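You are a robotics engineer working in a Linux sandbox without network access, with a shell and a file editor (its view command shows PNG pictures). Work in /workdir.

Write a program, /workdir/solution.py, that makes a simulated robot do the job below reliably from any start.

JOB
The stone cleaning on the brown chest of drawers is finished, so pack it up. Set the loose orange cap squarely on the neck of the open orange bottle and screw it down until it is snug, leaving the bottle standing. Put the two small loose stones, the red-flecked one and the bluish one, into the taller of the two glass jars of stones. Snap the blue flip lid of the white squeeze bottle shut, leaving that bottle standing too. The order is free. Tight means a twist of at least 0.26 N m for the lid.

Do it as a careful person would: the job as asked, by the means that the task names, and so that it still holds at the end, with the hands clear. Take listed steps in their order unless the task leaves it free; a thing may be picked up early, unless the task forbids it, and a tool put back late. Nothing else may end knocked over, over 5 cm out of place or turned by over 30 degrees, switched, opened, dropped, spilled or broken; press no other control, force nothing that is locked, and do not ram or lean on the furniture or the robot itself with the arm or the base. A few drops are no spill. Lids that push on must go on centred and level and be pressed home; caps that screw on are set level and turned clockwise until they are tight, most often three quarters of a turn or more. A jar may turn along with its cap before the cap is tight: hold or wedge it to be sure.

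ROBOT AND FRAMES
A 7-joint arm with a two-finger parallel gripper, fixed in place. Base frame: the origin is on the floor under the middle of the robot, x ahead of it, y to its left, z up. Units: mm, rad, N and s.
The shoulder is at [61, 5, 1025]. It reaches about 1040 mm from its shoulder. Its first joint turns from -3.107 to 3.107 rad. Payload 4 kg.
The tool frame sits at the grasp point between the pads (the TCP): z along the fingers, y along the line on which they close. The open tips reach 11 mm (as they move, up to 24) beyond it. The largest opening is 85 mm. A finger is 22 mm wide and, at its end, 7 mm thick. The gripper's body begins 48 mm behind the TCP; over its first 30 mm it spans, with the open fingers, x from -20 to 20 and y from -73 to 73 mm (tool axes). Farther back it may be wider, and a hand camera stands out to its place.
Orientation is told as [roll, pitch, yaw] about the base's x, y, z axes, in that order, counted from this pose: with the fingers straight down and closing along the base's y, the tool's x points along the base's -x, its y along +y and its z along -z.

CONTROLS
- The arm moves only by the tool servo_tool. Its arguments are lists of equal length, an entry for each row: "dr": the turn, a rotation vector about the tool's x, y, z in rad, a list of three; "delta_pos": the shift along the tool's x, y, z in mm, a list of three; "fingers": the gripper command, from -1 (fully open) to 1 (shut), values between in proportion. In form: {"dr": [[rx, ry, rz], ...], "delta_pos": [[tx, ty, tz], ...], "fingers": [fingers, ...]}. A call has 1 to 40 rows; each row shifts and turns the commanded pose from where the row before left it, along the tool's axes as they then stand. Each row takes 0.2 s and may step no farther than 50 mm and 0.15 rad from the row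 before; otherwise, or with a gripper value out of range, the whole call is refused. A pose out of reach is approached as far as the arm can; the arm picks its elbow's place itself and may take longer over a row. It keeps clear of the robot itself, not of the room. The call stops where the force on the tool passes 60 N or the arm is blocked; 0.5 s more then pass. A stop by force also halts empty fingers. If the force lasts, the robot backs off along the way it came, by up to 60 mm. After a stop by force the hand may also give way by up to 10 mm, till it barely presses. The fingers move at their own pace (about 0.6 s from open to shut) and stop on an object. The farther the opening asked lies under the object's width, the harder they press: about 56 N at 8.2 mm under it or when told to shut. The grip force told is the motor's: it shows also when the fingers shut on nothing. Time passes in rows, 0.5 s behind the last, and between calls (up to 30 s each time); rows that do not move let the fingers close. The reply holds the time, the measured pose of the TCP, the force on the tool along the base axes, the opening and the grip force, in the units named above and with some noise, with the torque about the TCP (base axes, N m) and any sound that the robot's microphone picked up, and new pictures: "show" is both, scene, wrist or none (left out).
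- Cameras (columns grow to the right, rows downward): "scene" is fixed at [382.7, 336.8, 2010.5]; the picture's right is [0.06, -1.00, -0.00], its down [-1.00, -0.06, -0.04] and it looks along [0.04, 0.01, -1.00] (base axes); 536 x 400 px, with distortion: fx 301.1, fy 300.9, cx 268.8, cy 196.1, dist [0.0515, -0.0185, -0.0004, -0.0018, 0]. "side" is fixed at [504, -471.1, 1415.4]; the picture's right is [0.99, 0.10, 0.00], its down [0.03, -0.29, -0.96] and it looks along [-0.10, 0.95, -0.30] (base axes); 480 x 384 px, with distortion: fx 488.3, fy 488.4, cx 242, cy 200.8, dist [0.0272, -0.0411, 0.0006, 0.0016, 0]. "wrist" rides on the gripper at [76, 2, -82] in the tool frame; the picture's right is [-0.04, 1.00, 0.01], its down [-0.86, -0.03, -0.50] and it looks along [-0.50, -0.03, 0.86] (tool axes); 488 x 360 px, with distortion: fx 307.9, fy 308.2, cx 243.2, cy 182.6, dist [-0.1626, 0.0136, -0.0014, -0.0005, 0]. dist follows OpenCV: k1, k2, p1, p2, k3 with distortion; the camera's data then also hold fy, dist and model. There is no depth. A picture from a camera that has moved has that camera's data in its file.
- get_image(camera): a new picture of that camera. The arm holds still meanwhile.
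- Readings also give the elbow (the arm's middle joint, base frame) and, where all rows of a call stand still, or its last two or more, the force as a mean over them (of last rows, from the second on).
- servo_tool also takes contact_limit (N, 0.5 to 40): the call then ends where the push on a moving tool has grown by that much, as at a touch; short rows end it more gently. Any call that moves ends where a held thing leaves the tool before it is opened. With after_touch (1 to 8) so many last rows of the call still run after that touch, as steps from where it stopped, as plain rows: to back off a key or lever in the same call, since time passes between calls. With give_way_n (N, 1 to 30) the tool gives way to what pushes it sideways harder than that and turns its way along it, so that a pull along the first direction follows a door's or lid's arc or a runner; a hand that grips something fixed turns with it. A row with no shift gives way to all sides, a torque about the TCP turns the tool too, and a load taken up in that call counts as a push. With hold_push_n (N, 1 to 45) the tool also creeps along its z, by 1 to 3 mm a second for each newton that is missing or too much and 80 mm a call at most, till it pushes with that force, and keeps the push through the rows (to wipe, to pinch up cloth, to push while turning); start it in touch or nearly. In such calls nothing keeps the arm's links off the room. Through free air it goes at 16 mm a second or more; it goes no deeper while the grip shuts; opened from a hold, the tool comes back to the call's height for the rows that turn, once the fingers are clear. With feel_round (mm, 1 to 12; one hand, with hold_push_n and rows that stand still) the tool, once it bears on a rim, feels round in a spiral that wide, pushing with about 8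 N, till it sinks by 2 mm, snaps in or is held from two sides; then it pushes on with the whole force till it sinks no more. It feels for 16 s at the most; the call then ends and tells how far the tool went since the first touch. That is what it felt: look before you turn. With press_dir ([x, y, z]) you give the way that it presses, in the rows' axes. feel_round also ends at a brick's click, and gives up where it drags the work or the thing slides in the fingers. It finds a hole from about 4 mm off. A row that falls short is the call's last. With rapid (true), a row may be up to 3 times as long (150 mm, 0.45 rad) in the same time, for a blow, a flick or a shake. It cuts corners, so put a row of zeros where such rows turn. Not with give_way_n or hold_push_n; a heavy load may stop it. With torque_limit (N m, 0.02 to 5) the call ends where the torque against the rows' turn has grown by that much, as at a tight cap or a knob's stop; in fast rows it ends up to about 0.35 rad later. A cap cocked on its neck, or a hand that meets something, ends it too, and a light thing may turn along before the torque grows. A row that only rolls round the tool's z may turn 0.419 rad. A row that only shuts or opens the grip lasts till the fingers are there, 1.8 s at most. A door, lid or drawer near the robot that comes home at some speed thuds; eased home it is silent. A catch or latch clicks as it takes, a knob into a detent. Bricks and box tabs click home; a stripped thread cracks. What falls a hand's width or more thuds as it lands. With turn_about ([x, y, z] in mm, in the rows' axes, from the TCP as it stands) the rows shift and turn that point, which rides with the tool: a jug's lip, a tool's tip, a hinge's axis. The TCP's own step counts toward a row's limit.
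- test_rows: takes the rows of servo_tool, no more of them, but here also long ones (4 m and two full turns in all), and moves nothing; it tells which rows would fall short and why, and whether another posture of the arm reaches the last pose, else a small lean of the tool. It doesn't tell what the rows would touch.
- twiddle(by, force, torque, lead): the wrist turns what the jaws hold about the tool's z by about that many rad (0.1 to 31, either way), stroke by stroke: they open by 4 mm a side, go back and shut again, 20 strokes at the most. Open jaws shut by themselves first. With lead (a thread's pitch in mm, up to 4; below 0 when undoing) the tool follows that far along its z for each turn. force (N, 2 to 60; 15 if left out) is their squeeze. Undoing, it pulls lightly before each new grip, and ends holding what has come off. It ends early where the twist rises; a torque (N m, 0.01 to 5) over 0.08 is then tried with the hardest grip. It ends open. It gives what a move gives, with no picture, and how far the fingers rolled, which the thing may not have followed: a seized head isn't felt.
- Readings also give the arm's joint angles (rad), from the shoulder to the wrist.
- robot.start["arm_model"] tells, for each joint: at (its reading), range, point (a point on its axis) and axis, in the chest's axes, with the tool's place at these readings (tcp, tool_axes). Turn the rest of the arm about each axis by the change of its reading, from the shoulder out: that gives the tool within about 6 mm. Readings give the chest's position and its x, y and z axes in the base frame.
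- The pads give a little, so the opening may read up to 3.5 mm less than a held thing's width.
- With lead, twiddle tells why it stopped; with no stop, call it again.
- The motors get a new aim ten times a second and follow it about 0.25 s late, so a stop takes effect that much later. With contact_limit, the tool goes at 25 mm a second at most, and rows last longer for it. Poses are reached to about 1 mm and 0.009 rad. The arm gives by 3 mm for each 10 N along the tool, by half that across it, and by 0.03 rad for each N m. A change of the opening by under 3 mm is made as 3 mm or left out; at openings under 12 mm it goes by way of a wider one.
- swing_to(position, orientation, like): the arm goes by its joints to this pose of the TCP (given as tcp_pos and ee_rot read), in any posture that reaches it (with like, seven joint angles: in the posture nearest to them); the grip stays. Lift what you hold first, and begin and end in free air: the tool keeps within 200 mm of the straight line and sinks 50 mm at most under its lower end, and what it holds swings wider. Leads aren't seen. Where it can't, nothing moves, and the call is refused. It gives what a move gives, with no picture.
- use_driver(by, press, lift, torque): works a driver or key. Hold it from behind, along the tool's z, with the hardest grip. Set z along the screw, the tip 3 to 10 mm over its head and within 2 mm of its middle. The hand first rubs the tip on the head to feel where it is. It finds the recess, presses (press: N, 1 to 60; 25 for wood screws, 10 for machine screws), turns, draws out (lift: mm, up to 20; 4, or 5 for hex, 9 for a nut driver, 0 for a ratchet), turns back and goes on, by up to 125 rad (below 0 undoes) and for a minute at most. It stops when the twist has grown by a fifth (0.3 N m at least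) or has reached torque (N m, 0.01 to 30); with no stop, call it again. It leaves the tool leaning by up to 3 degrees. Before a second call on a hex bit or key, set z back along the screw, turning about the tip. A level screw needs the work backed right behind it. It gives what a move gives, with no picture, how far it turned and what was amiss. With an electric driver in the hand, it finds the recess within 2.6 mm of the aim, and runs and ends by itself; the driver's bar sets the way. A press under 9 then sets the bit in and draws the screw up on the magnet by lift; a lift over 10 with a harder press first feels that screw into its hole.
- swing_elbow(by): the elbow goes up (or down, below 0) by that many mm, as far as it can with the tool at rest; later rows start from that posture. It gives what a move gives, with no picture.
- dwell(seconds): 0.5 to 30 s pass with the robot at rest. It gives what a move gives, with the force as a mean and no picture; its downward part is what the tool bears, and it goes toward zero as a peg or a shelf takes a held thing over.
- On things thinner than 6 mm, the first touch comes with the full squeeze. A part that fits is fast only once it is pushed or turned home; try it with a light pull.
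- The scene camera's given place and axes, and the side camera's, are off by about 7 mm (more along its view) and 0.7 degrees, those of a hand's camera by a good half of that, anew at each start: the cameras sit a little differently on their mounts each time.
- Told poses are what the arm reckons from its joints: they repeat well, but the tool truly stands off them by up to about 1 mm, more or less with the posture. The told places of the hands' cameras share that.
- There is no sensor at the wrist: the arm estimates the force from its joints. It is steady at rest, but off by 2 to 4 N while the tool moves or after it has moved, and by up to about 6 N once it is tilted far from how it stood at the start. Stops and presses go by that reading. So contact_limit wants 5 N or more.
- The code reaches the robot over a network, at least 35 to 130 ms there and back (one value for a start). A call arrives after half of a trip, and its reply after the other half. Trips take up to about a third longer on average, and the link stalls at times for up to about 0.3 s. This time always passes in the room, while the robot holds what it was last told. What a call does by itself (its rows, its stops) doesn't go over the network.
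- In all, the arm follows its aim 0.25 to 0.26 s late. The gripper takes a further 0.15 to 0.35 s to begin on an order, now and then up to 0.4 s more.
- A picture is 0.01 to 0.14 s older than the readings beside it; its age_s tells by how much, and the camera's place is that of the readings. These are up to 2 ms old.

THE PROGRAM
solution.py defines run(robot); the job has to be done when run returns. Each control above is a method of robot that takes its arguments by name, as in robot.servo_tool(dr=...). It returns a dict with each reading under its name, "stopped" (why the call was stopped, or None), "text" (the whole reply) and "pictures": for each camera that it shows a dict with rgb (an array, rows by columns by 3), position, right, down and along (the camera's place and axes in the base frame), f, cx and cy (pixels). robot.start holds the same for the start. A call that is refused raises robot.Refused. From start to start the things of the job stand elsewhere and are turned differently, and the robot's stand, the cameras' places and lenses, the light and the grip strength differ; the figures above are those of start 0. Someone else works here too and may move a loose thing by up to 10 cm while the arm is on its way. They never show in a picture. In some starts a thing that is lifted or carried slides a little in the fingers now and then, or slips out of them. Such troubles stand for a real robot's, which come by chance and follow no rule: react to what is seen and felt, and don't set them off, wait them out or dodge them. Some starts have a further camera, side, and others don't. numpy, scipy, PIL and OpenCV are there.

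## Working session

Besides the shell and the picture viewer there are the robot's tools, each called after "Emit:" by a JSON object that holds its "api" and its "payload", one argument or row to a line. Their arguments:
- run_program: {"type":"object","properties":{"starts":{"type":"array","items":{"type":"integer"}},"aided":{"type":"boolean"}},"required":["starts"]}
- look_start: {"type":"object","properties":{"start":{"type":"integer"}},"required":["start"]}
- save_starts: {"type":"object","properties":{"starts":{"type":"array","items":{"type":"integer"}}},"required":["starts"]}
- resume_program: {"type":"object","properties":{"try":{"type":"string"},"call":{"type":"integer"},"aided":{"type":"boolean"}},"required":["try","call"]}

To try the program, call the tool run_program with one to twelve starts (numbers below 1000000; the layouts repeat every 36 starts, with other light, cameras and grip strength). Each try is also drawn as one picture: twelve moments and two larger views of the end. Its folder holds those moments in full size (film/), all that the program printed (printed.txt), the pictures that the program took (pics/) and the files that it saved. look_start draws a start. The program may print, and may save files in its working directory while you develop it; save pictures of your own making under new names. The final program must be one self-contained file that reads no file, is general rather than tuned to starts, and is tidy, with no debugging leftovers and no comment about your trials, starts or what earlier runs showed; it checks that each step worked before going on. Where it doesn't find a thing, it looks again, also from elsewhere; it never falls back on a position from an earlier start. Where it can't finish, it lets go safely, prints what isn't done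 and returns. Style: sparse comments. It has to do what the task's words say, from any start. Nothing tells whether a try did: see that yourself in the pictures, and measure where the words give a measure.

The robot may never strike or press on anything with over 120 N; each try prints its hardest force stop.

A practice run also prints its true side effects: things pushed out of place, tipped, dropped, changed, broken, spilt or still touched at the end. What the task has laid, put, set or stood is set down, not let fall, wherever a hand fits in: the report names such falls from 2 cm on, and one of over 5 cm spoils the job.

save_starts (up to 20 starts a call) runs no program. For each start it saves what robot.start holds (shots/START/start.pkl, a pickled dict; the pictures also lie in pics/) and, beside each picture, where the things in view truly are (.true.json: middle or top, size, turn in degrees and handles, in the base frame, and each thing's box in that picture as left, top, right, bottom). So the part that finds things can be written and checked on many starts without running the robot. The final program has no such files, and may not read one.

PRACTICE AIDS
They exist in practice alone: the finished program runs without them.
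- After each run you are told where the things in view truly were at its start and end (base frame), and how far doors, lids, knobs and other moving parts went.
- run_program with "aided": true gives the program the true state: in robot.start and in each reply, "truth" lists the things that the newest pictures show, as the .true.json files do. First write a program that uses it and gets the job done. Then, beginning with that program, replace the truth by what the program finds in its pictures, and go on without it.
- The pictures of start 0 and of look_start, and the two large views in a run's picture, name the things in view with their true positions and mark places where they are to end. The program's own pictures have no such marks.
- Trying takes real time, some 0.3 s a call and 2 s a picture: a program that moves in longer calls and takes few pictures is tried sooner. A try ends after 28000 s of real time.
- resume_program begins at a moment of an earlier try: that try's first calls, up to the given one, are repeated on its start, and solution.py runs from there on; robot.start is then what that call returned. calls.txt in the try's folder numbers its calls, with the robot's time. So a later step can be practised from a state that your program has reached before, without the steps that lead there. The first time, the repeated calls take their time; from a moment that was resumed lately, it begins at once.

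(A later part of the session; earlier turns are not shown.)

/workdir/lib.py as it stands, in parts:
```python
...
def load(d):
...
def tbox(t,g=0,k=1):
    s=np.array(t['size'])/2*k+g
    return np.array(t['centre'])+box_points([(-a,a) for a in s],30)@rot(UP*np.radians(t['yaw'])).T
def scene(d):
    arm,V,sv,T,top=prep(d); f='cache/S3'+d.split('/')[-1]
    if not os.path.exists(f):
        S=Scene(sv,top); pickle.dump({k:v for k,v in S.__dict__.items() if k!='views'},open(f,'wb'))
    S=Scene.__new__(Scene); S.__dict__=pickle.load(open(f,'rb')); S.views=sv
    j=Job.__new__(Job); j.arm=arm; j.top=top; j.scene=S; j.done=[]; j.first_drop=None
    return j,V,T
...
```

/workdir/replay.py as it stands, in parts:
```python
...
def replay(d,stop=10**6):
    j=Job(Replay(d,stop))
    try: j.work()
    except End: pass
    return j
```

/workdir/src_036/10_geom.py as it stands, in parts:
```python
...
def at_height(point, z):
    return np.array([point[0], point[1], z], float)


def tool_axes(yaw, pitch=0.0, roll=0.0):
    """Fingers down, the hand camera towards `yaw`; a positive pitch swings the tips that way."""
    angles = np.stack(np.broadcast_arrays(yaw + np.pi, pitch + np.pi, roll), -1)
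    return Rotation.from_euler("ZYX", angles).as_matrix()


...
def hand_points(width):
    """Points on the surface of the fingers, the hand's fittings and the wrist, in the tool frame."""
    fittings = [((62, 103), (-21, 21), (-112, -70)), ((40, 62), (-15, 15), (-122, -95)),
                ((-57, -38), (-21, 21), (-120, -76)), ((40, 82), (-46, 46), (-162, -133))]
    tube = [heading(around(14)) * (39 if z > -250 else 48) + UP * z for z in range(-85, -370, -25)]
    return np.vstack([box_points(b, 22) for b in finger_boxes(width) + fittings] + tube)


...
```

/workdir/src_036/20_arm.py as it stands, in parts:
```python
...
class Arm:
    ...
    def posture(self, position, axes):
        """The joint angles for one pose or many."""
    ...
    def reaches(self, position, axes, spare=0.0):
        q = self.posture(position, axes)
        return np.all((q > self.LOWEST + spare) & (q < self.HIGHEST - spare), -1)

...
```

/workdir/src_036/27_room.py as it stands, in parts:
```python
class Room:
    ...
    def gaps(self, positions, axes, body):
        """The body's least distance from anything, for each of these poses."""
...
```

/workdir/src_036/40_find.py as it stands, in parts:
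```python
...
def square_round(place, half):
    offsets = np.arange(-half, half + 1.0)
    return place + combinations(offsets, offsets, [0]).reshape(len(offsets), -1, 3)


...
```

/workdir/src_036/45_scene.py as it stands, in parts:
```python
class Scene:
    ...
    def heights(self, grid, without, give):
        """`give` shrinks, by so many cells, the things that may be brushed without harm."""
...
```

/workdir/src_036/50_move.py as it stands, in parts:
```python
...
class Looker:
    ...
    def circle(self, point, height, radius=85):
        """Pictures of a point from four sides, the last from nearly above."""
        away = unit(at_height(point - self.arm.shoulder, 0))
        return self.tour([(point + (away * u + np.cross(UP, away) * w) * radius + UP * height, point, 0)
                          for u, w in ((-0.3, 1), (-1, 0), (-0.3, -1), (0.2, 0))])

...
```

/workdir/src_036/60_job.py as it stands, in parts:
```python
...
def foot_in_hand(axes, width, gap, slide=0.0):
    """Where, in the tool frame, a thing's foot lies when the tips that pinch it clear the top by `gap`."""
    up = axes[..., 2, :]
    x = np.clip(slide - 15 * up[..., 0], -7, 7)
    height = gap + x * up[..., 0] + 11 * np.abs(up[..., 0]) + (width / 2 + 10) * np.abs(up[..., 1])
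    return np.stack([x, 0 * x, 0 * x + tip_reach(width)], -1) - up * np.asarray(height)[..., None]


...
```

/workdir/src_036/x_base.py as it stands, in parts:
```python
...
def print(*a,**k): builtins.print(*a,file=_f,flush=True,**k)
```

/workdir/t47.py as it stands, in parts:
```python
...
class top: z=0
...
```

```bash
cd /workdir && cat src/40_find.py; sed -n 24,50p src/35_map.py
```

```text
def peaks(score, grid, count, apart):
    """The best places of a map with their scores, this far from each other at least."""
    score, found = score.copy(), []
    for _ in range(count):
        best = np.unravel_index(np.argmax(score), score.shape)
        if score[best] <= 0:
            break
        found.append((grid[best], score[best]))
        score[near(grid, grid[best], apart)] = 0
    return found


def search(score, guess, spread, rounds=14, count=300):
    """Maximise a score that takes rows of parameters, by drawing ever closer round the best rows."""
    random = np.random.default_rng(0)
    spread = np.asarray(spread, float)
    rows = guess + spread * random.uniform(-1, 1, (4 * count, len(spread)))
    for turn in range(rounds):
        scores = score(rows)
        best = rows[np.argsort(-scores)[:count // 12]]
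        scatter = 0.6 * best.std(0) + 0.15 * spread * 0.65 ** turn
        rows = np.vstack([best, random.choice(best, count) + scatter * random.normal(size=(count, len(spread)))])
    return best[0], scores.max()


def ring_score(views, contrast, rows, gap, depth=0.0):
    """How well level circles (x, y, z, radius), or drums this deep under them, lie on an edge.

    `contrast` rates the step in tint from outside to inside."""
    spokes, total, seen = heading(around(40)), 0.0, 0.0
    for view in views:
        image = np.dstack([view.tint, view.usable])
        near_side = (view.eye - rows[:, :3]) @ spokes.T > rows[:, 3:]
        centres = rows[:, None, :3] - UP * depth * near_side[..., None]
        inner, outer = (view.sample(image, centres + spokes * (rows[:, 3, None, None] + side * gap))
                        for side in (-1, 1))
        usable = inner[..., 3] * outer[..., 3] > 0.99
        total, seen = total + (contrast(inner[..., :3] - outer[..., :3]) * usable).sum(1), seen + usable.sum(1)
    return total / np.maximum(seen, 28 * min(len(views), 4))


def fit_ring(views, contrast, guess, spread, gaps=(2.5, 0.8), depth=0.0):
    for gap in gaps:
        guess, _ = search(lambda rows: ring_score(views, contrast, rows, gap, depth), guess, spread)
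        spread = np.minimum(spread, gap)
    return guess, ring_score(views, contrast, guess[None], max(gap, 2.0), depth)[0]


def greyer(step):
    return np.tanh((0.82 * step[..., 1] - 0.57 * step[..., 0]) / 0.2)


def more_orange(step):
    return np.tanh((step[..., 2] - step[..., 1]) / 0.8)


def warmer(step):
    return np.tanh(step @ [1, -0.6, 0.6] / 0.2)


def hollow(step):
    return np.tanh((norm(step * [1, 0.6, 0.5]) - 0.7 * step[..., 2]) / 0.7)


def find_jars(views, top):
    """Columns of grey stones that stand in a grey ring of glass, as (x, y, top of the stones, radius)."""
    grid = top.grid(4.0, -40)
    spokes = heading(around(16))
    column = np.mean([share(views, "grey", grid + UP * h) for h in (20, 45, 70, 95)], 0)
    column = cv2.GaussianBlur(column, (0, 0), 3) - cv2.GaussianBlur(column, (0, 0), 12)
    jars = []
    for place, _ in peaks(column, grid, 6, 70):
        ring, score = fit_ring(views, greyer, [*place[:2], top.z + 4, 55], [12, 12, 0, 13], (3.0,))
        within = ring_score(views, greyer, ring * [[1, 1, 1, part] for part in (0.72, 0.76, 0.8)], 3.0).min()
        jars.append((min(score, 0.2 - within), ring))
    jars = sorted(jars, key=lambda jar: -jar[0])
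    print("#", [round(float(j[0]), 2) for j in jars])
    levels = np.arange(40, 240, 3.0)
    for _, ring in jars[:2]:
        solid = share(views, "grey", ring[:3] + spokes * 14 + UP * levels[:, None, None]).mean(1)
        ring[2] += levels[np.argmax(np.cumsum(solid - 0.8 * solid[:20].mean()))]
    return sorted([ring for score, ring in jars[:2] if score > 0.2], key=lambda ring: -ring[2] - 4 * ring[3])


def shows_stack(view, jar):
    """Whether a picture from above has the pale stones in the middle of this jar."""
    middle = jar[:3] + np.vstack([heading(around(16)) * radius for radius in (8, 14, 20)])
    print("# jar", np.median(view.sample(view.pale, middle)))
    return np.median(view.sample(view.pale, middle)) > 0.14


def find_bottle(views, top, capped):
    """The mouth above the tallest orange thing, as (x, y, z, radius)."""
    grid = top.grid(4.0, -10)
    column = np.mean([share(views, "orange", grid + UP * top.z * h) for h in (0.19, 0.22, 0.25, 0.27)], 0)
    contrast, cap = (more_orange, [0, 0, 20, 3]) if capped else (hollow, 0)
    mouths = []
    for place, filled in peaks(cv2.GaussianBlur(column, (0, 0), 3), grid, 3, 60):
        guess = np.array([*place[:2], 1.29 * top.z, 0.0213 * top.z]) + cap
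        ring, score = fit_ring(views, contrast, guess, [14, 14, 20 * (not capped), 3 * (not capped)], (4.0, 2.0))
        mouths.append((score * filled, ring - cap))
    print("#", [round(float(j[0]), 2) for j in mouths])
    score, ring = max(mouths, key=lambda mouth: mouth[0], default=(0, None))
    return ring if score > 0.12 else None


def bottle_surface(height):
    """Points and normals of an oval bottle with round shoulders, its long side along x."""
    levels, spokes = np.r_[0, np.linspace(0.005, 0.86, 40)], heading(around(120))
    spokes /= np.sum(np.abs(spokes) ** 2.5, 1, keepdims=True) ** 0.4
    taper = np.interp(levels, [0, 0.005, 0.03, 0.66, 0.73, 0.8, 0.94], [0.3, 0.1, 0, 0, 0.1, 0.32, 1])[:, None, None]
    points = height * (spokes * ((1 - taper) * [0.215, 0.134, 0] + taper * 0.072) + UP * levels[:, None, None])
    return points, unit(np.cross(np.gradient(points, axis=1), np.gradient(points, axis=0)))


def fit_bottle(views, top, mouth, yaws, shifts=np.zeros((1, 3))):
    """Which bearing of the bottle's long side, and which shift, put its outline best on the pictures' edges."""
    foot = at_height(mouth, top.z)
    points, normals = bottle_surface(mouth[2] - top.z)
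    scores = np.zeros((len(yaws), len(shifts)))
    for view in views:
        image = np.dstack([view.tint, view.usable])
        for i, yaw in enumerate(yaws):
            turn = rot(UP * yaw)
            facing = np.sum(normals * ((view.eye - foot) @ turn - points), -1) > 0
            outline = facing & ~(np.roll(facing, 1, 1) & np.roll(facing, -1, 1) & np.roll(facing, 1, 0))
            places = foot + shifts[:, None, None] + points[outline] @ turn.T
            gaps = np.multiply.outer([2, 4], normals[outline] @ turn.T)
            inner, outer = view.sample(image, places - gaps), view.sample(image, places + gaps)
            edge = (np.tanh(norm((inner - outer)[..., :3]) / 0.6) - 0.4) * inner[..., 3] * outer[..., 3]
            scores[i] += edge.mean((1, 2)) * (1 - 0.1 * (norm(shifts) / max(shifts.max(), 4.5)) ** 2)
    best = np.argmax(ndimage.gaussian_filter1d(scores.max(1), 0.04 / abs(yaws[1] - yaws[0])))
    return yaws[best], shifts[np.argmax(scores[best])]


def find_urn(views, top):
    """The widest ring of the round wooden urn, which is lower than the bottle."""
    grid = top.grid(6.0)
    column = np.mean([share(views, "warm", grid + UP * h) for h in (30, 60, 90)], 0)
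    column = cv2.GaussianBlur(column - share(views, "orange", grid + UP * 0.21 * top.z), (0, 0), 4)
    rings = [fit_ring(views, warmer, [*place[:2], 1.105 * top.z, 0.072 * top.z], [28, 28, 0, 5], (5.0, 2.5), 20)
             for place, _ in peaks(column, grid, 3, 100)]
    print("# urn", [round(float(j[1]), 2) for j in rings])
    ring, score = max(rings, key=lambda fit: fit[1] - abs(fit[0][3] / top.z - 0.074) * 8, default=(None, 0))
    return ring if score > 0.25 else None


def find_lid(views, top):
    """The middle of a small blue thing at a bottle's height."""
    grid = top.grid(6.0, -20)[:, :, None] + UP * np.arange(0.21, 0.305, 0.01)[:, None] * top.z
    blue = share(views, "blue", grid)
    blue = ndimage.gaussian_filter(blue, (1.5, 1.5, 1)) - ndimage.gaussian_filter(blue, (9, 9, 1))
    place, score = (peaks(blue, grid, 1, 0) + [(None, 0)])[0]
    print("#", [round(float(j[1]), 2) for j in peaks(blue, grid, 2, 80)])
    return place if score > 0.2 else None


def spot_looks(view, grid, step):
    """For each place of a grid: the tint and speckle of a stone-sized spot, and how much bare wood lies round it."""
    def mean(image, radius):
        kernel = disc(round(radius / step)).astype(np.float32)
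        return cv2.filter2D(image, -1, kernel / kernel.sum())

    light = view.tint[..., 2]
    speckle = np.abs(light - cv2.GaussianBlur(light, (0, 0), 2))
    image = view.sample(np.dstack([view.tint, speckle, view.usable, view.bare]), grid)
    rim = (mean(image[..., 4:], 36) * 36 ** 2 - mean(image[..., 4:], 26) * 26 ** 2) / (36 ** 2 - 26 ** 2)
    return np.dstack([mean(image[..., :5], 10), rim[..., 1] / np.maximum(rim[..., 0], 0.5)]).transpose(2, 0, 1)


def ramp(value, zero, one):
    return np.clip((value - zero) / (one - zero), 0, 1)


def find_small(views, top, jars):
    """The likeliest places of the cap and the stones, for those that are seen."""
    grid = top.grid(2.0, 35) + UP * 12
    scores, seen = 0.0, 0.0
    for view in views:
        red, blue, light, speckle, usable, alone = spot_looks(view, grid, 2.0)
        stone = ramp(speckle, 0.015, 0.05) * ramp(light, -0.35, -0.1)
        looks = [stone * ramp(blue, 0.05, 0.12) * ramp(red, -0.25, -0.16) * ramp(red, 0.15, 0.05)
                 * ramp(0.57 * blue + 0.82 * red, -0.04, 0.01),
                 stone * ramp(blue, 0.15, 0.25) * ramp(blue, 0.7, 0.55) * ramp(red, -0.18, -0.26),
                 ramp(0.5 * light - blue, 0.3, 0.45) * ramp(light, 0.1, 0.3) * ramp(speckle, 0.1, 0.06)]
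        weight = (usable > 0.98) * np.sqrt(steepness(view, grid))
        scores, seen = scores + np.array(looks + [ramp(alone, 0.2, 0.7)]) * weight, seen + weight
    *scores, alone = scores / np.maximum(seen, 0.8)
    alone *= top.holds(grid, -8)
    for jar in jars:
        alone *= ~near(grid, jar, jar[3] + 5)
    halo = disc(16) - np.pad(disc(14), 2)
    found = {}
    for name, score in zip((RED_STONE, BLUE_STONE, CAP), scores):
        score = cv2.GaussianBlur(score, (0, 0), 2.5)
        best = peaks((score - 0.7 * cv2.dilate(score, halo)) * alone, grid, 2, 40)
        print("#", [round(float(j[1]), 2) for j in best])
        if best and best[0][1] > 0.35:
            weight = score * (norm(grid - best[0][0]) < 22)
            found[name] = np.tensordot(weight, grid, 2) / weight.sum()
    return found


def square_round(place, half):
    offsets = np.arange(-half, half + 1.0)
    return place + combinations(offsets, offsets, [0]).reshape(len(offsets), -1, 3)


def fit_stone(views, top, place):
    """The points of the stone-coloured patch near this place in close pictures, and how clearly it stands out."""
    grid = square_round(at_height(place, top.z + 11), 45)
    odd = morph(share(views, "stony", grid, steepness) > 0.6, cv2.MORPH_CLOSE, 3)
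    kernel = np.pad(disc(13), 11) / disc(13).sum() - 0.7 * (disc(24) - np.pad(disc(19), 5)) / (np.pi * 215)
    match = cv2.filter2D(odd.astype(np.float32), -1, kernel) * near(grid, place, 16)
    for middle, score in peaks(match, grid, 1, 0):
        patch = grid[morph(odd, cv2.MORPH_OPEN, 4) & near(grid, middle, 21)]
        if len(patch) > 250:
            return patch, score
    raise Trouble("it is not where it was seen")


def shows_speckle(view, place):
    grid = square_round(place, 20)
    light = view.sample(view.tint[..., 2], grid)
    speckle = np.abs(cv2.GaussianBlur(light, (0, 0), 0.7) - cv2.GaussianBlur(light, (0, 0), 3))
    return np.median(speckle[near(grid, place, 12)]) > 0.042


def lid_outline(lid):
    """Points on the collar and on the flap of a lid (x, y, z of the collar's top, radius, hinge bearing, opening)."""
    centre, radius, out = lid[:3], lid[3], heading(lid[4])
    ring = heading(around(20)) * radius
    flap = np.vstack([ring, ring + UP * 0.4 * radius]) - out * 1.05 * radius
    return (centre + np.vstack([ring, ring - UP * 0.85 * radius]),
            centre + out * 1.05 * radius + flap @ rot(np.cross(UP, out) * lid[5]).T)


def fit_lid(views, guesses, spread):
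    """The lid whose outline best covers the blue patches, and how well it does."""
    patches = []
    for view in views:
        zone = view.cover(guesses.mean(0)[:3] + box_points([(-70, 70), (-70, 70), (-25, 40)], 200)) & view.usable
        if zone.any():
            x, y, w, h = cv2.boundingRect(zone.astype(np.uint8))
            blue = ramp(view.tint[..., 1], 0.3, 0.58)
            blue = np.maximum(blue, ndimage.binary_erosion(ndimage.binary_fill_holes(blue > 0.5)))
            patches.append((view, (x, y), ((2 * blue - 1) * zone)[y:y + h, x:x + w].astype(np.float32)))

    def overlap(lid):
        parts, total, area = lid_outline(lid), 0.0, 1.0
        for view, corner, blue in patches:
            mask = np.zeros(blue.shape, np.uint8)
            for part in parts:
                pixels = np.round((view.project(part) - corner) * 16).astype(np.int32)
                cv2.fillConvexPoly(mask, cv2.convexHull(pixels), 1, shift=4)
            count = cv2.countNonZero(mask)
            total, area = total + cv2.mean(blue, mask)[0] * count, area + count
        return total, area

    def score(rows):
        return np.array([overlap(row)[0] if -0.05 < row[5] < 2.7 else -np.inf for row in rows])

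    lid, _ = max((search(score, guess, spread, 18, 120) for guess in guesses), key=lambda fit: fit[1])
    return lid, np.divide(*overlap(lid))


    whitish = (view.pale > np.where(odd, 0.06, 0.17)) & (view.pale < 0.52)
    view.plush = morph(whitish | (pink > 0.2) & (blue > 0.1) & (blue < 0.45), cv2.MORPH_CLOSE, 3)


def share(views, kind, points, weights=None):
    """Of the pictures that see each point, the share that show this kind of pixel there."""
    hits, seen = 0.0, 1e-6
    for view in views:
        values = view.sample(np.dstack([getattr(view, kind) * view.usable, view.usable]), points)
        weight = 1.0 if weights is None else weights(view, points)
        hits, seen = hits + weight * values[..., 0], seen + weight * values[..., 1]
    return hits / (np.maximum(seen, min(3, len(views))) if weights is None else seen)


def steepness(view, points):
    return np.exp(-(norm((points - view.eye)[..., :2]) / (view.eye - points)[..., 2] / 0.45) ** 2) + 1e-3


def exact_top(views, top, shoulder):
    grid = top.grid(4.0, (150, 100))
    bare = share(views, "bare", grid)
    whole = largest(morph(morph(bare > 0.3, cv2.MORPH_OPEN, 4), cv2.MORPH_CLOSE, 6), share=0.3)
    return Top(grid[whole & morph(bare > 0.5, cv2.MORPH_OPEN, 4)], top.z, shoulder)
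```

```bash
cd /workdir && cat replay.py t83.py
python3 - <<'E'
import pickle,re,numpy as np
np.set_printoptions(precision=2,suppress=True,linewidth=200)
for d in ('037_start26','037_start29'):
    L=pickle.load(open('runs/'+d+'/log.pkl','rb'))
    print(d, L[0][3]['arm_model']['range'])
    for i,(n,t,k,o) in enumerate(L):
        if 'text' in o and ('out of reach' in o['text'] or (o.get('stopped') and 'changed by as much' not in o['stopped'])):
            txt=[l for l in o['text'].split('\n') if not re.match(r'(time|tcp_pos|ee_rot|ft_force|moment|grip_width|gripper_force|joint angles|elbow|chest|mean force)',l) and l.strip()]
            print(i,n,t,o['tcp_pos'],np.array(o['joint angles']),' '.join(txt)[:330])
E
```

```text
"""replay.py: Replay(d) is a fake robot that returns the logged replies in order."""
from lib import *
import lib,re
class End(BaseException): pass
class Replay:
    class Refused(Exception): pass
    def __init__(s,d,stop=10**6):
        s.L=[l for l in pickle.load(open(d+'/log.pkl','rb'))[:stop] if l[0]!='get_image']; s.start=s.L[0][3]; s.i=0
    def __getattr__(s,n):
        def f(**k):
            if s.i+1>=len(s.L): raise End
            if s.L[s.i+1][0]!=n:
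                if n=='swing_to': raise s.Refused
                print('MISMATCH',s.i,n); raise End
            s.i+=1; return s.L[s.i][3]
        return f
lib.TAG=['']; lib.LAGS=[]
for n in set(re.findall(r'dev_\w+',open('/workdir/src/60_job.py').read())): setattr(lib,n,lambda *a:None)
def replay(d,stop=10**6):
    j=Job(Replay(d,stop))
    try: j.work()
    except End: pass
    return j
from replay import *
lib.print=lambda *a:None
lib.Job.recover=lambda s:(_ for _ in ()).throw(End)
j=replay('runs/034_start163'); j.robot=j.arm.robot=None; j.calibration.sift=None
pickle.dump(j,open('cache/j163.pkl','wb'))
a=j.arm; print(a.position,a.axes[:,2],a.joints,j.top.z,j.top.local(a.position),j.top.half)
g=j.top.grid(4.,60); h=j.scene.heights(g,LID,0)
cv2.imwrite('v.png',cv2.resize(cv2.applyColorMap(np.clip(h.T*.8,0,255).astype(np.uint8),cv2.COLORMAP_JET),None,fx=3,fy=3,interpolation=0))
room=Room(j.top,lambda p:ceiling(j.top,p)); body=hand_points(85)
for up in range(0,200,20):
    p=a.eased(a.aim[0]+UP*up,a.aim[1]); print(up,p and (room.clearance([p],body),p[1][:,2],a.posture(*p)))
037_start26 [[-3.05433, 3.05433], [-2.19911, 2.19911], [-3.05433, 3.05433], [0.03491, 2.53073], [-3.05433, 3.05433], [-2.04204, 2.04204], [-3.05433, 3.05433]]
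71 servo_tool orange cap [393.7, 203.3, 1005.8] [ 0.31  0.84 -0.31  1.04 -0.02  2.05  2.8 ] out of reach, approached as far as the arm can: row 1 (row 1: joint 6 at its end (1 is at the shoulder); short by 5.0 mm and 0.0 rad) joints allow a turn about the tool's z of: [5.934, -0.349] the forearm leant on something, up to 18 N
037_start29 [[-3.05433, 3.05433], [-2.19911, 2.19911], [-3.05433, 3.05433], [0.03491, 2.53073], [-3.05433, 3.05433], [-2.04204, 2.04204], [-3.05433, 3.05433]]
141 servo_tool orange cap [299.7, -558.1, 1168.5] [-0.78  0.97  0.87  0.14  0.    2.07 -1.36] out of reach, approached as far as the arm can: row 1 (row 1: joint 6 at its end (1 is at the shoulder); short by 8.0 mm and 0.0 rad) joints allow a turn about the tool's z of: [1.745, -4.363]
676 servo_tool flip lid [318.1, -813.7, 1093.0] [-1.78  0.95 -0.7   1.1  -0.91  0.33  0.75] joints allow a turn about the tool's z of: [4.014, -3.84] heard: click stops so far: 1 stopped in row 1: the arm was blocked (hand on something outside); the commanded pose is now the measured one
```

```bash
cd /workdir && cat > grab.py <<'E'
"""grab.py run method nth name: replay until the nth call of a Job method; pickle job and args."""
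from replay import *
lib.print=lambda *a:None
d,meth,nth,out=sys.argv[1:5]; n=[0]; orig=getattr(lib.Job,meth); A=[]
def f(s,*a):
    n[0]+=1
    if n[0]==int(nth): A.extend(x for x in a if not callable(x)); raise End
    return orig(s,*a)
setattr(lib.Job,meth,f)
j=replay('runs/'+d); T={}
for l in j.robot.L[:j.robot.i+1]:
    for t in l[3].get('truth') or []: T[t['name']]=t
print('at',j.robot.i,n)
j.robot=j.arm.robot=None; j.calibration.sift=None
pickle.dump((j,A,T),open('cache/'+out+'.pkl','wb'))
E
(python3 grab.py 037_start26 pick 1 j26 & python3 grab.py 037_start29 pick 3 j29; wait)
cat > t86.py <<'E'
from replay import *
ims=[]
for n in ('j26','j29'):
    j,A,T=pickle.load(open(f'cache/{n}.pkl','rb')); a=j.arm
    print(a.upper,a.fore,a.hand,a.shoulder,A[:3],j.top.z)
    g=square_round(at_height(A[1],j.top.z),300)[::4,::4]
    h=j.scene.heights(g,A[0],0)
    im=cv2.resize(cv2.applyColorMap(np.clip(h*.8,0,255).astype(np.uint8),cv2.COLORMAP_JET),None,fx=4,fy=4,interpolation=0)
    for k,t in T.items():
        if 'field' in k or 'piano' in k or 'size' not in t: continue
        P=tbox(t)[:,:2]-A[1][:2]+302
        cv2.polylines(im,[cv2.convexHull(P.astype(np.int32))],True,(255,255,255)); print(k,t['centre'],t['size'],t['yaw'])
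    cv2.circle(im,tuple((a.shoulder[:2]-A[1][:2]+302).astype(int)),8,(0,0,255),-1)
    ims.append(im)
cv2.imwrite('v.png',np.hstack(ims))
E
python3 t86.py
```

```text
at 53 [1]
at 591 [3]
420.7999049429551 314.42056230469404 309.5032310009057 [  59.9    0.  1024.8] ['orange cap', array([347.7,  34.9, 728.2]), np.float64(36.861938299253794)] 728.25
cleaner bottle [330.0, 187.0, 841.0] [92.0, 57.0, 228.0] -6.0
jasper stone [325.0, 364.0, 737.0] [32.0, 26.0, 20.0] -28.0
tall jar [476.0, 322.0, 836.0] [107.0, 104.0, 216.0] -160.0
sodalite stone [341.0, 288.0, 737.0] [29.0, 27.0, 19.0] 3.0
short jar [444.0, 76.0, 806.0] [92.0, 90.0, 157.0] 136.0
mounted sketch [583.0, 221.0, 861.0] [247.0, 66.0, 267.0] -105.0
cream cleanser [428.0, -30.0, 818.0] [71.0, 41.0, 182.0] -177.0
lid [349.0, 35.0, 738.0] [36.0, 36.0, 22.0] 177.0
baseball glove [489.0, -193.0, 798.0] [89.0, 193.0, 141.0] -177.0
model car [575.0, -21.0, 743.0] [72.0, 31.0, 21.0] -177.0
wooden urn [342.0, 513.0, 815.0] [101.0, 101.0, 176.0] -141.0
sock rabbit [538.0, 512.0, 846.0] [126.0, 81.0, 238.0] -57.0
watering can [624.0, 736.0, 799.0] [319.0, 108.0, 162.0] -100.0
420.86453877702735 314.4080469708115 309.50059773771034 [  60.1    0.  1024.7] ['bluish stone', array([ 241.4, -166.6,  874.5]), 34] 863.5
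cleaner bottle [293.0, -593.0, 995.0] [106.0, 66.0, 265.0] -33.0
jasper stone [433.0, -468.0, 1057.0] [37.0, 30.0, 23.0] 8.0
tall jar [426.0, -461.0, 988.0] [124.0, 121.0, 251.0] -171.0
sodalite stone [242.0, -165.0, 873.0] [33.0, 32.0, 22.0] -154.0
wooden urn [364.0, -219.0, 961.0] [127.0, 127.0, 198.0] 155.0
sock rabbit [529.0, -295.0, 990.0] [127.0, 91.0, 254.0] -69.0
watering can [672.0, 17.0, 946.0] [370.0, 125.0, 188.0] -108.0
mounted sketch [558.0, -565.0, 1013.0] [289.0, 76.0, 302.0] -94.0
short jar [397.0, -714.0, 953.0] [107.0, 104.0, 182.0] 144.0
cream cleanser [333.0, -835.0, 964.0] [79.0, 46.0, 204.0] 175.0
lid [293.0, -593.0, 1118.0] [42.0, 42.0, 26.0] -85.0
baseball glove [379.0, -1032.0, 944.0] [103.0, 223.0, 163.0] 175.0
model car [503.0, -849.0, 874.0] [77.0, 33.0, 24.0] 175.0
```

View /workdir/v.png

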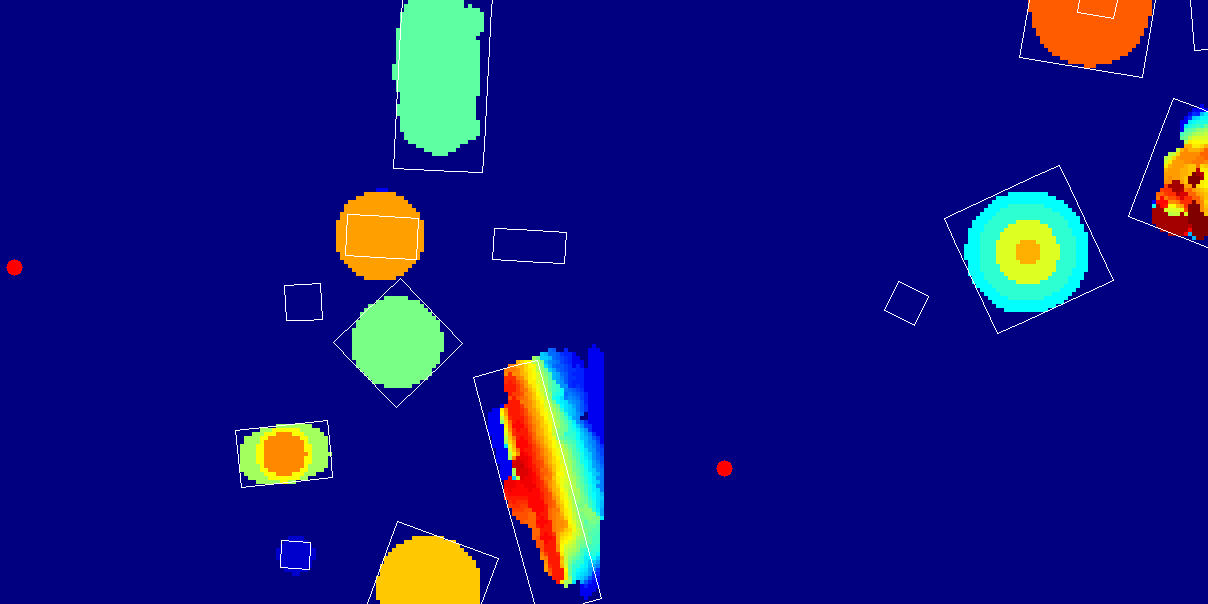

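```bash
cd /workdir && cat > t87.py <<'E'
from replay import *
np.set_printoptions(precision=2)
for n in ('j26','j29'):
    j,A,T=pickle.load(open(f'cache/{n}.pkl','rb')); arm=j.arm
    name,place,width,grasps,costs=A
    room=j.scene.room(name,0); body=hand_points(width+9)
    axes = tool_axes(*grasps[:, :3].T)
    feet = foot_in_hand(axes, width, grasps[:, 4], grasps[:, 3])
    positions = at_height(place, j.top.z) - np.einsum("nij,nj->ni", axes, feet)
    ok=arm.reaches(positions,axes,.02); g=room.gaps(positions,axes,body); q=arm.posture(positions,axes)
    for p in np.unique(grasps[:,1]):
        m=grasps[:,1]==p; i=np.argmax(np.where(m&ok,g,-99))
        print('%.2f'%p,(m&ok).sum(),'best all %.1f'%g[m].max(),'reach %.1f'%g[i],grasps[i],q[i])
E
python3 t87.py
```

```text
-0.60 92 best all 31.0 reach -2.0 [ 0.  -0.6  0.   0.   6. ] [ 0.07  0.88  0.    1.78 -0.05  1.08 -0.04]
-0.55 91 best all 30.6 reach -2.0 [ 0.   -0.55  0.    0.    6.  ] [ 0.08  0.85  0.    1.83 -0.05  1.02 -0.04]
-0.50 91 best all 30.2 reach -2.0 [ 0.  -0.5  0.   0.   6. ] [ 0.08  0.81  0.    1.88 -0.05  0.95 -0.04]
-0.45 90 best all 30.1 reach -2.0 [ 0.   -0.45  0.    0.    6.  ] [ 0.08  0.78  0.    1.93 -0.05  0.88 -0.04]
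-0.40 90 best all 29.0 reach -2.0 [ 0.  -0.4  0.   0.   6. ] [ 0.08  0.75  0.    1.98 -0.05  0.81 -0.05]
-0.35 90 best all 24.8 reach -2.0 [ 0.   -0.35  0.    0.    6.  ] [ 0.09  0.72  0.    2.03 -0.04  0.74 -0.05]
-0.30 86 best all 22.3 reach -2.0 [ 0.  -0.3  0.   0.   6. ] [ 0.09  0.69  0.    2.08 -0.04  0.67 -0.05]
-0.25 77 best all 19.6 reach -2.0 [ 0.   -0.25  0.    0.    6.  ] [ 0.1   0.67  0.    2.12 -0.04  0.6  -0.06]
-0.20 68 best all 16.6 reach -2.0 [ 0.  -0.2  0.   0.   6. ] [ 0.1   0.65  0.    2.17 -0.04  0.52 -0.06]
-0.15 57 best all 12.9 reach -2.0 [ 0.   -0.15  0.    0.    6.  ] [ 0.1   0.63  0.    2.22 -0.04  0.44 -0.07]
-0.10 37 best all 8.8 reach -2.0 [ 0.  -0.1  0.   0.   6. ] [ 0.11  0.61  0.    2.27 -0.03  0.36 -0.08]
-0.05 0 best all 4.4 reach -2.0 [ 0.  -0.6  0.   0.   6. ] [ 0.07  0.88  0.    1.78 -0.05  1.08 -0.04]
0.00 0 best all 0.8 reach -2.0 [ 0.  -0.6  0.   0.   6. ] [ 0.07  0.88  0.    1.78 -0.05  1.08 -0.04]
0.05 0 best all -1.9 reach -2.0 [ 0.  -0.6  0.   0.   6. ] [ 0.07  0.88  0.    1.78 -0.05  1.08 -0.04]
0.10 26 best all -1.6 reach -2.0 [2.49 0.1  0.   0.   6.  ] [ 0.05  0.6   0.    2.3  -0.21  0.32  2.63]
0.15 44 best all -2.0 reach -2.0 [2.05 0.15 0.   0.   6.  ] [-0.02  0.6   0.    2.31 -0.42  0.33  2.48]
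0.20 54 best all -2.0 reach -2.0 [1.79 0.2  0.   0.   6.  ] [-0.09  0.61  0.    2.33 -0.64  0.32  2.5 ]
0.25 61 best all -2.0 reach -2.0 [1.61 0.25 0.   0.   6.  ] [-0.15  0.61  0.    2.36 -0.86  0.33  2.6 ]
0.30 69 best all -2.0 reach -2.0 [1.4 0.3 0.  0.  6. ] [-0.21  0.62  0.    2.42 -1.21  0.32  2.8 ]
0.35 72 best all -2.0 reach -2.0 [1.31 0.35 0.   0.   6.  ] [-0.27  0.63  0.    2.44 -1.4   0.36  2.96]
0.40 68 best all -2.0 reach -2.0 [1.4 0.4 0.  0.  6. ] [-0.32  0.66  0.    2.41 -1.26  0.42  2.96]
0.45 63 best all 0.5 reach -2.0 [1.44 0.45 0.   0.   6.  ] [-0.36  0.68  0.    2.39 -1.19  0.47  2.98]
0.50 59 best all 6.1 reach -2.0 [1.53 0.5  0.   0.   6.  ] [-0.4   0.71  0.    2.33 -1.06  0.54  2.96]
0.55 55 best all 12.3 reach -2.0 [1.57 0.55 0.   0.   6.  ] [-0.43  0.74  0.    2.3  -0.99  0.6   2.97]
0.60 52 best all 19.0 reach -2.0 [1.61 0.6  0.   0.   6.  ] [-0.46  0.77  0.    2.25 -0.93  0.66  2.97]
0.65 49 best all 23.2 reach -2.0 [1.66 0.65 0.   0.   6.  ] [-0.48  0.8   0.    2.21 -0.87  0.73  2.97]
0.70 48 best all 25.5 reach -2.0 [1.22 0.7  0.   0.   6.  ] [-0.64  0.84  0.    2.44 -1.44  0.67 -2.93]
0.75 47 best all 30.9 reach -2.0 [1.22 0.75 0.   0.   6.  ] [-0.68  0.87  0.    2.42 -1.4   0.71 -2.92]
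0.80 47 best all 30.8 reach -0.1 [5.37 0.8  0.   0.   6.  ] [0.99 0.92 0.   2.45 1.47 0.75 2.83]
-0.64 966 best all 27.9 reach 27.9 [ 3.58 -0.64  0.   -4.    3.  ] [-1.55  0.29  0.    2.43 -0.79  0.88 -0.5 ]
-0.56 966 best all 27.9 reach 27.9 [ 3.58 -0.56  0.   -4.    3.  ] [-1.47  0.23  0.    2.43 -0.75  0.83 -0.62]
-0.48 968 best all 28.0 reach 28.0 [ 3.58 -0.48  0.   -4.    3.  ] [-1.38  0.18  0.    2.43 -0.69  0.78 -0.76]
-0.40 978 best all 28.0 reach 28.0 [ 3.58 -0.4   0.   -4.    3.  ] [-1.28  0.14  0.    2.43 -0.61  0.73 -0.93]
-0.32 1002 best all 28.0 reach 28.0 [ 3.49 -0.32  0.   -4.    3.  ] [-1.18  0.09  0.    2.44 -0.53  0.67 -1.18]
-0.24 1012 best all 28.1 reach 28.1 [ 3.49 -0.24  0.   -4.    3.  ] [-1.07  0.08  0.    2.42 -0.4   0.64 -1.4 ]
-0.16 1011 best all 28.1 reach 28.1 [ 3.58 -0.16  0.   -4.    3.  ] [-0.96  0.09  0.    2.39 -0.26  0.65 -1.54]
-0.08 1086 best all 27.4 reach 24.5 [ 3.58 -0.08  0.   -4.    3.  ] [-0.86  0.09  0.    2.37 -0.13  0.66 -1.75]
0.00 1180 best all 26.7 reach 26.0 [ 2.18  0.   -0.15 -4.    1.2 ] [-0.95  0.1   0.    2.37 -0.24  0.68 -2.97]
0.08 990 best all 26.7 reach 24.2 [ 3.49  0.08  0.1  -4.    1.8 ] [-0.59  0.08  0.    2.39  0.2   0.65 -2.36]
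0.16 898 best all 26.7 reach 26.3 [ 0.61  0.16 -0.05  4.    2.4 ] [-0.97  0.07  0.    2.41 -0.27  0.63  1.79]
0.24 883 best all 27.4 reach 27.4 [ 0.61  0.24 -0.05  0.    2.4 ] [-1.06  0.09  0.    2.41 -0.41  0.66  1.99]
0.32 858 best all 28.0 reach 28.0 [0.61 0.32 0.   0.   3.  ] [-1.15  0.15  0.    2.37 -0.47  0.74  2.13]
0.40 815 best all 28.0 reach 28.0 [ 0.61  0.4   0.   -4.    3.  ] [-1.24  0.18  0.    2.37 -0.56  0.79  2.29]
0.48 782 best all 28.0 reach 28.0 [ 0.44  0.48  0.   -4.    3.  ] [-1.37  0.18  0.    2.43 -0.7   0.78  2.37]
0.56 768 best all 27.9 reach 27.9 [ 0.44  0.56  0.   -4.    3.  ] [-1.46  0.23  0.    2.44 -0.75  0.83  2.52]
0.64 738 best all 27.9 reach 27.9 [ 0.44  0.64  0.   -4.    3.  ] [-1.55  0.29  0.    2.43 -0.79  0.88  2.64]
0.72 732 best all 27.8 reach 27.8 [ 0.44  0.72  0.   -4.    3.  ] [-1.62  0.36  0.    2.43 -0.81  0.93  2.75]
0.80 702 best all 27.8 reach 27.8 [ 0.44  0.8   0.   -4.    3.  ] [-1.69  0.43  0.    2.42 -0.83  0.98  2.84]
0.88 666 best all 27.7 reach 27.7 [ 0.44  0.88  0.   -4.    3.  ] [-1.74  0.51  0.    2.4  -0.83  1.03  2.92]
0.96 588 best all 27.6 reach 27.6 [ 0.52  0.96  0.   -4.    3.  ] [-1.74  0.6   0.    2.32 -0.78  1.11  2.95]
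```

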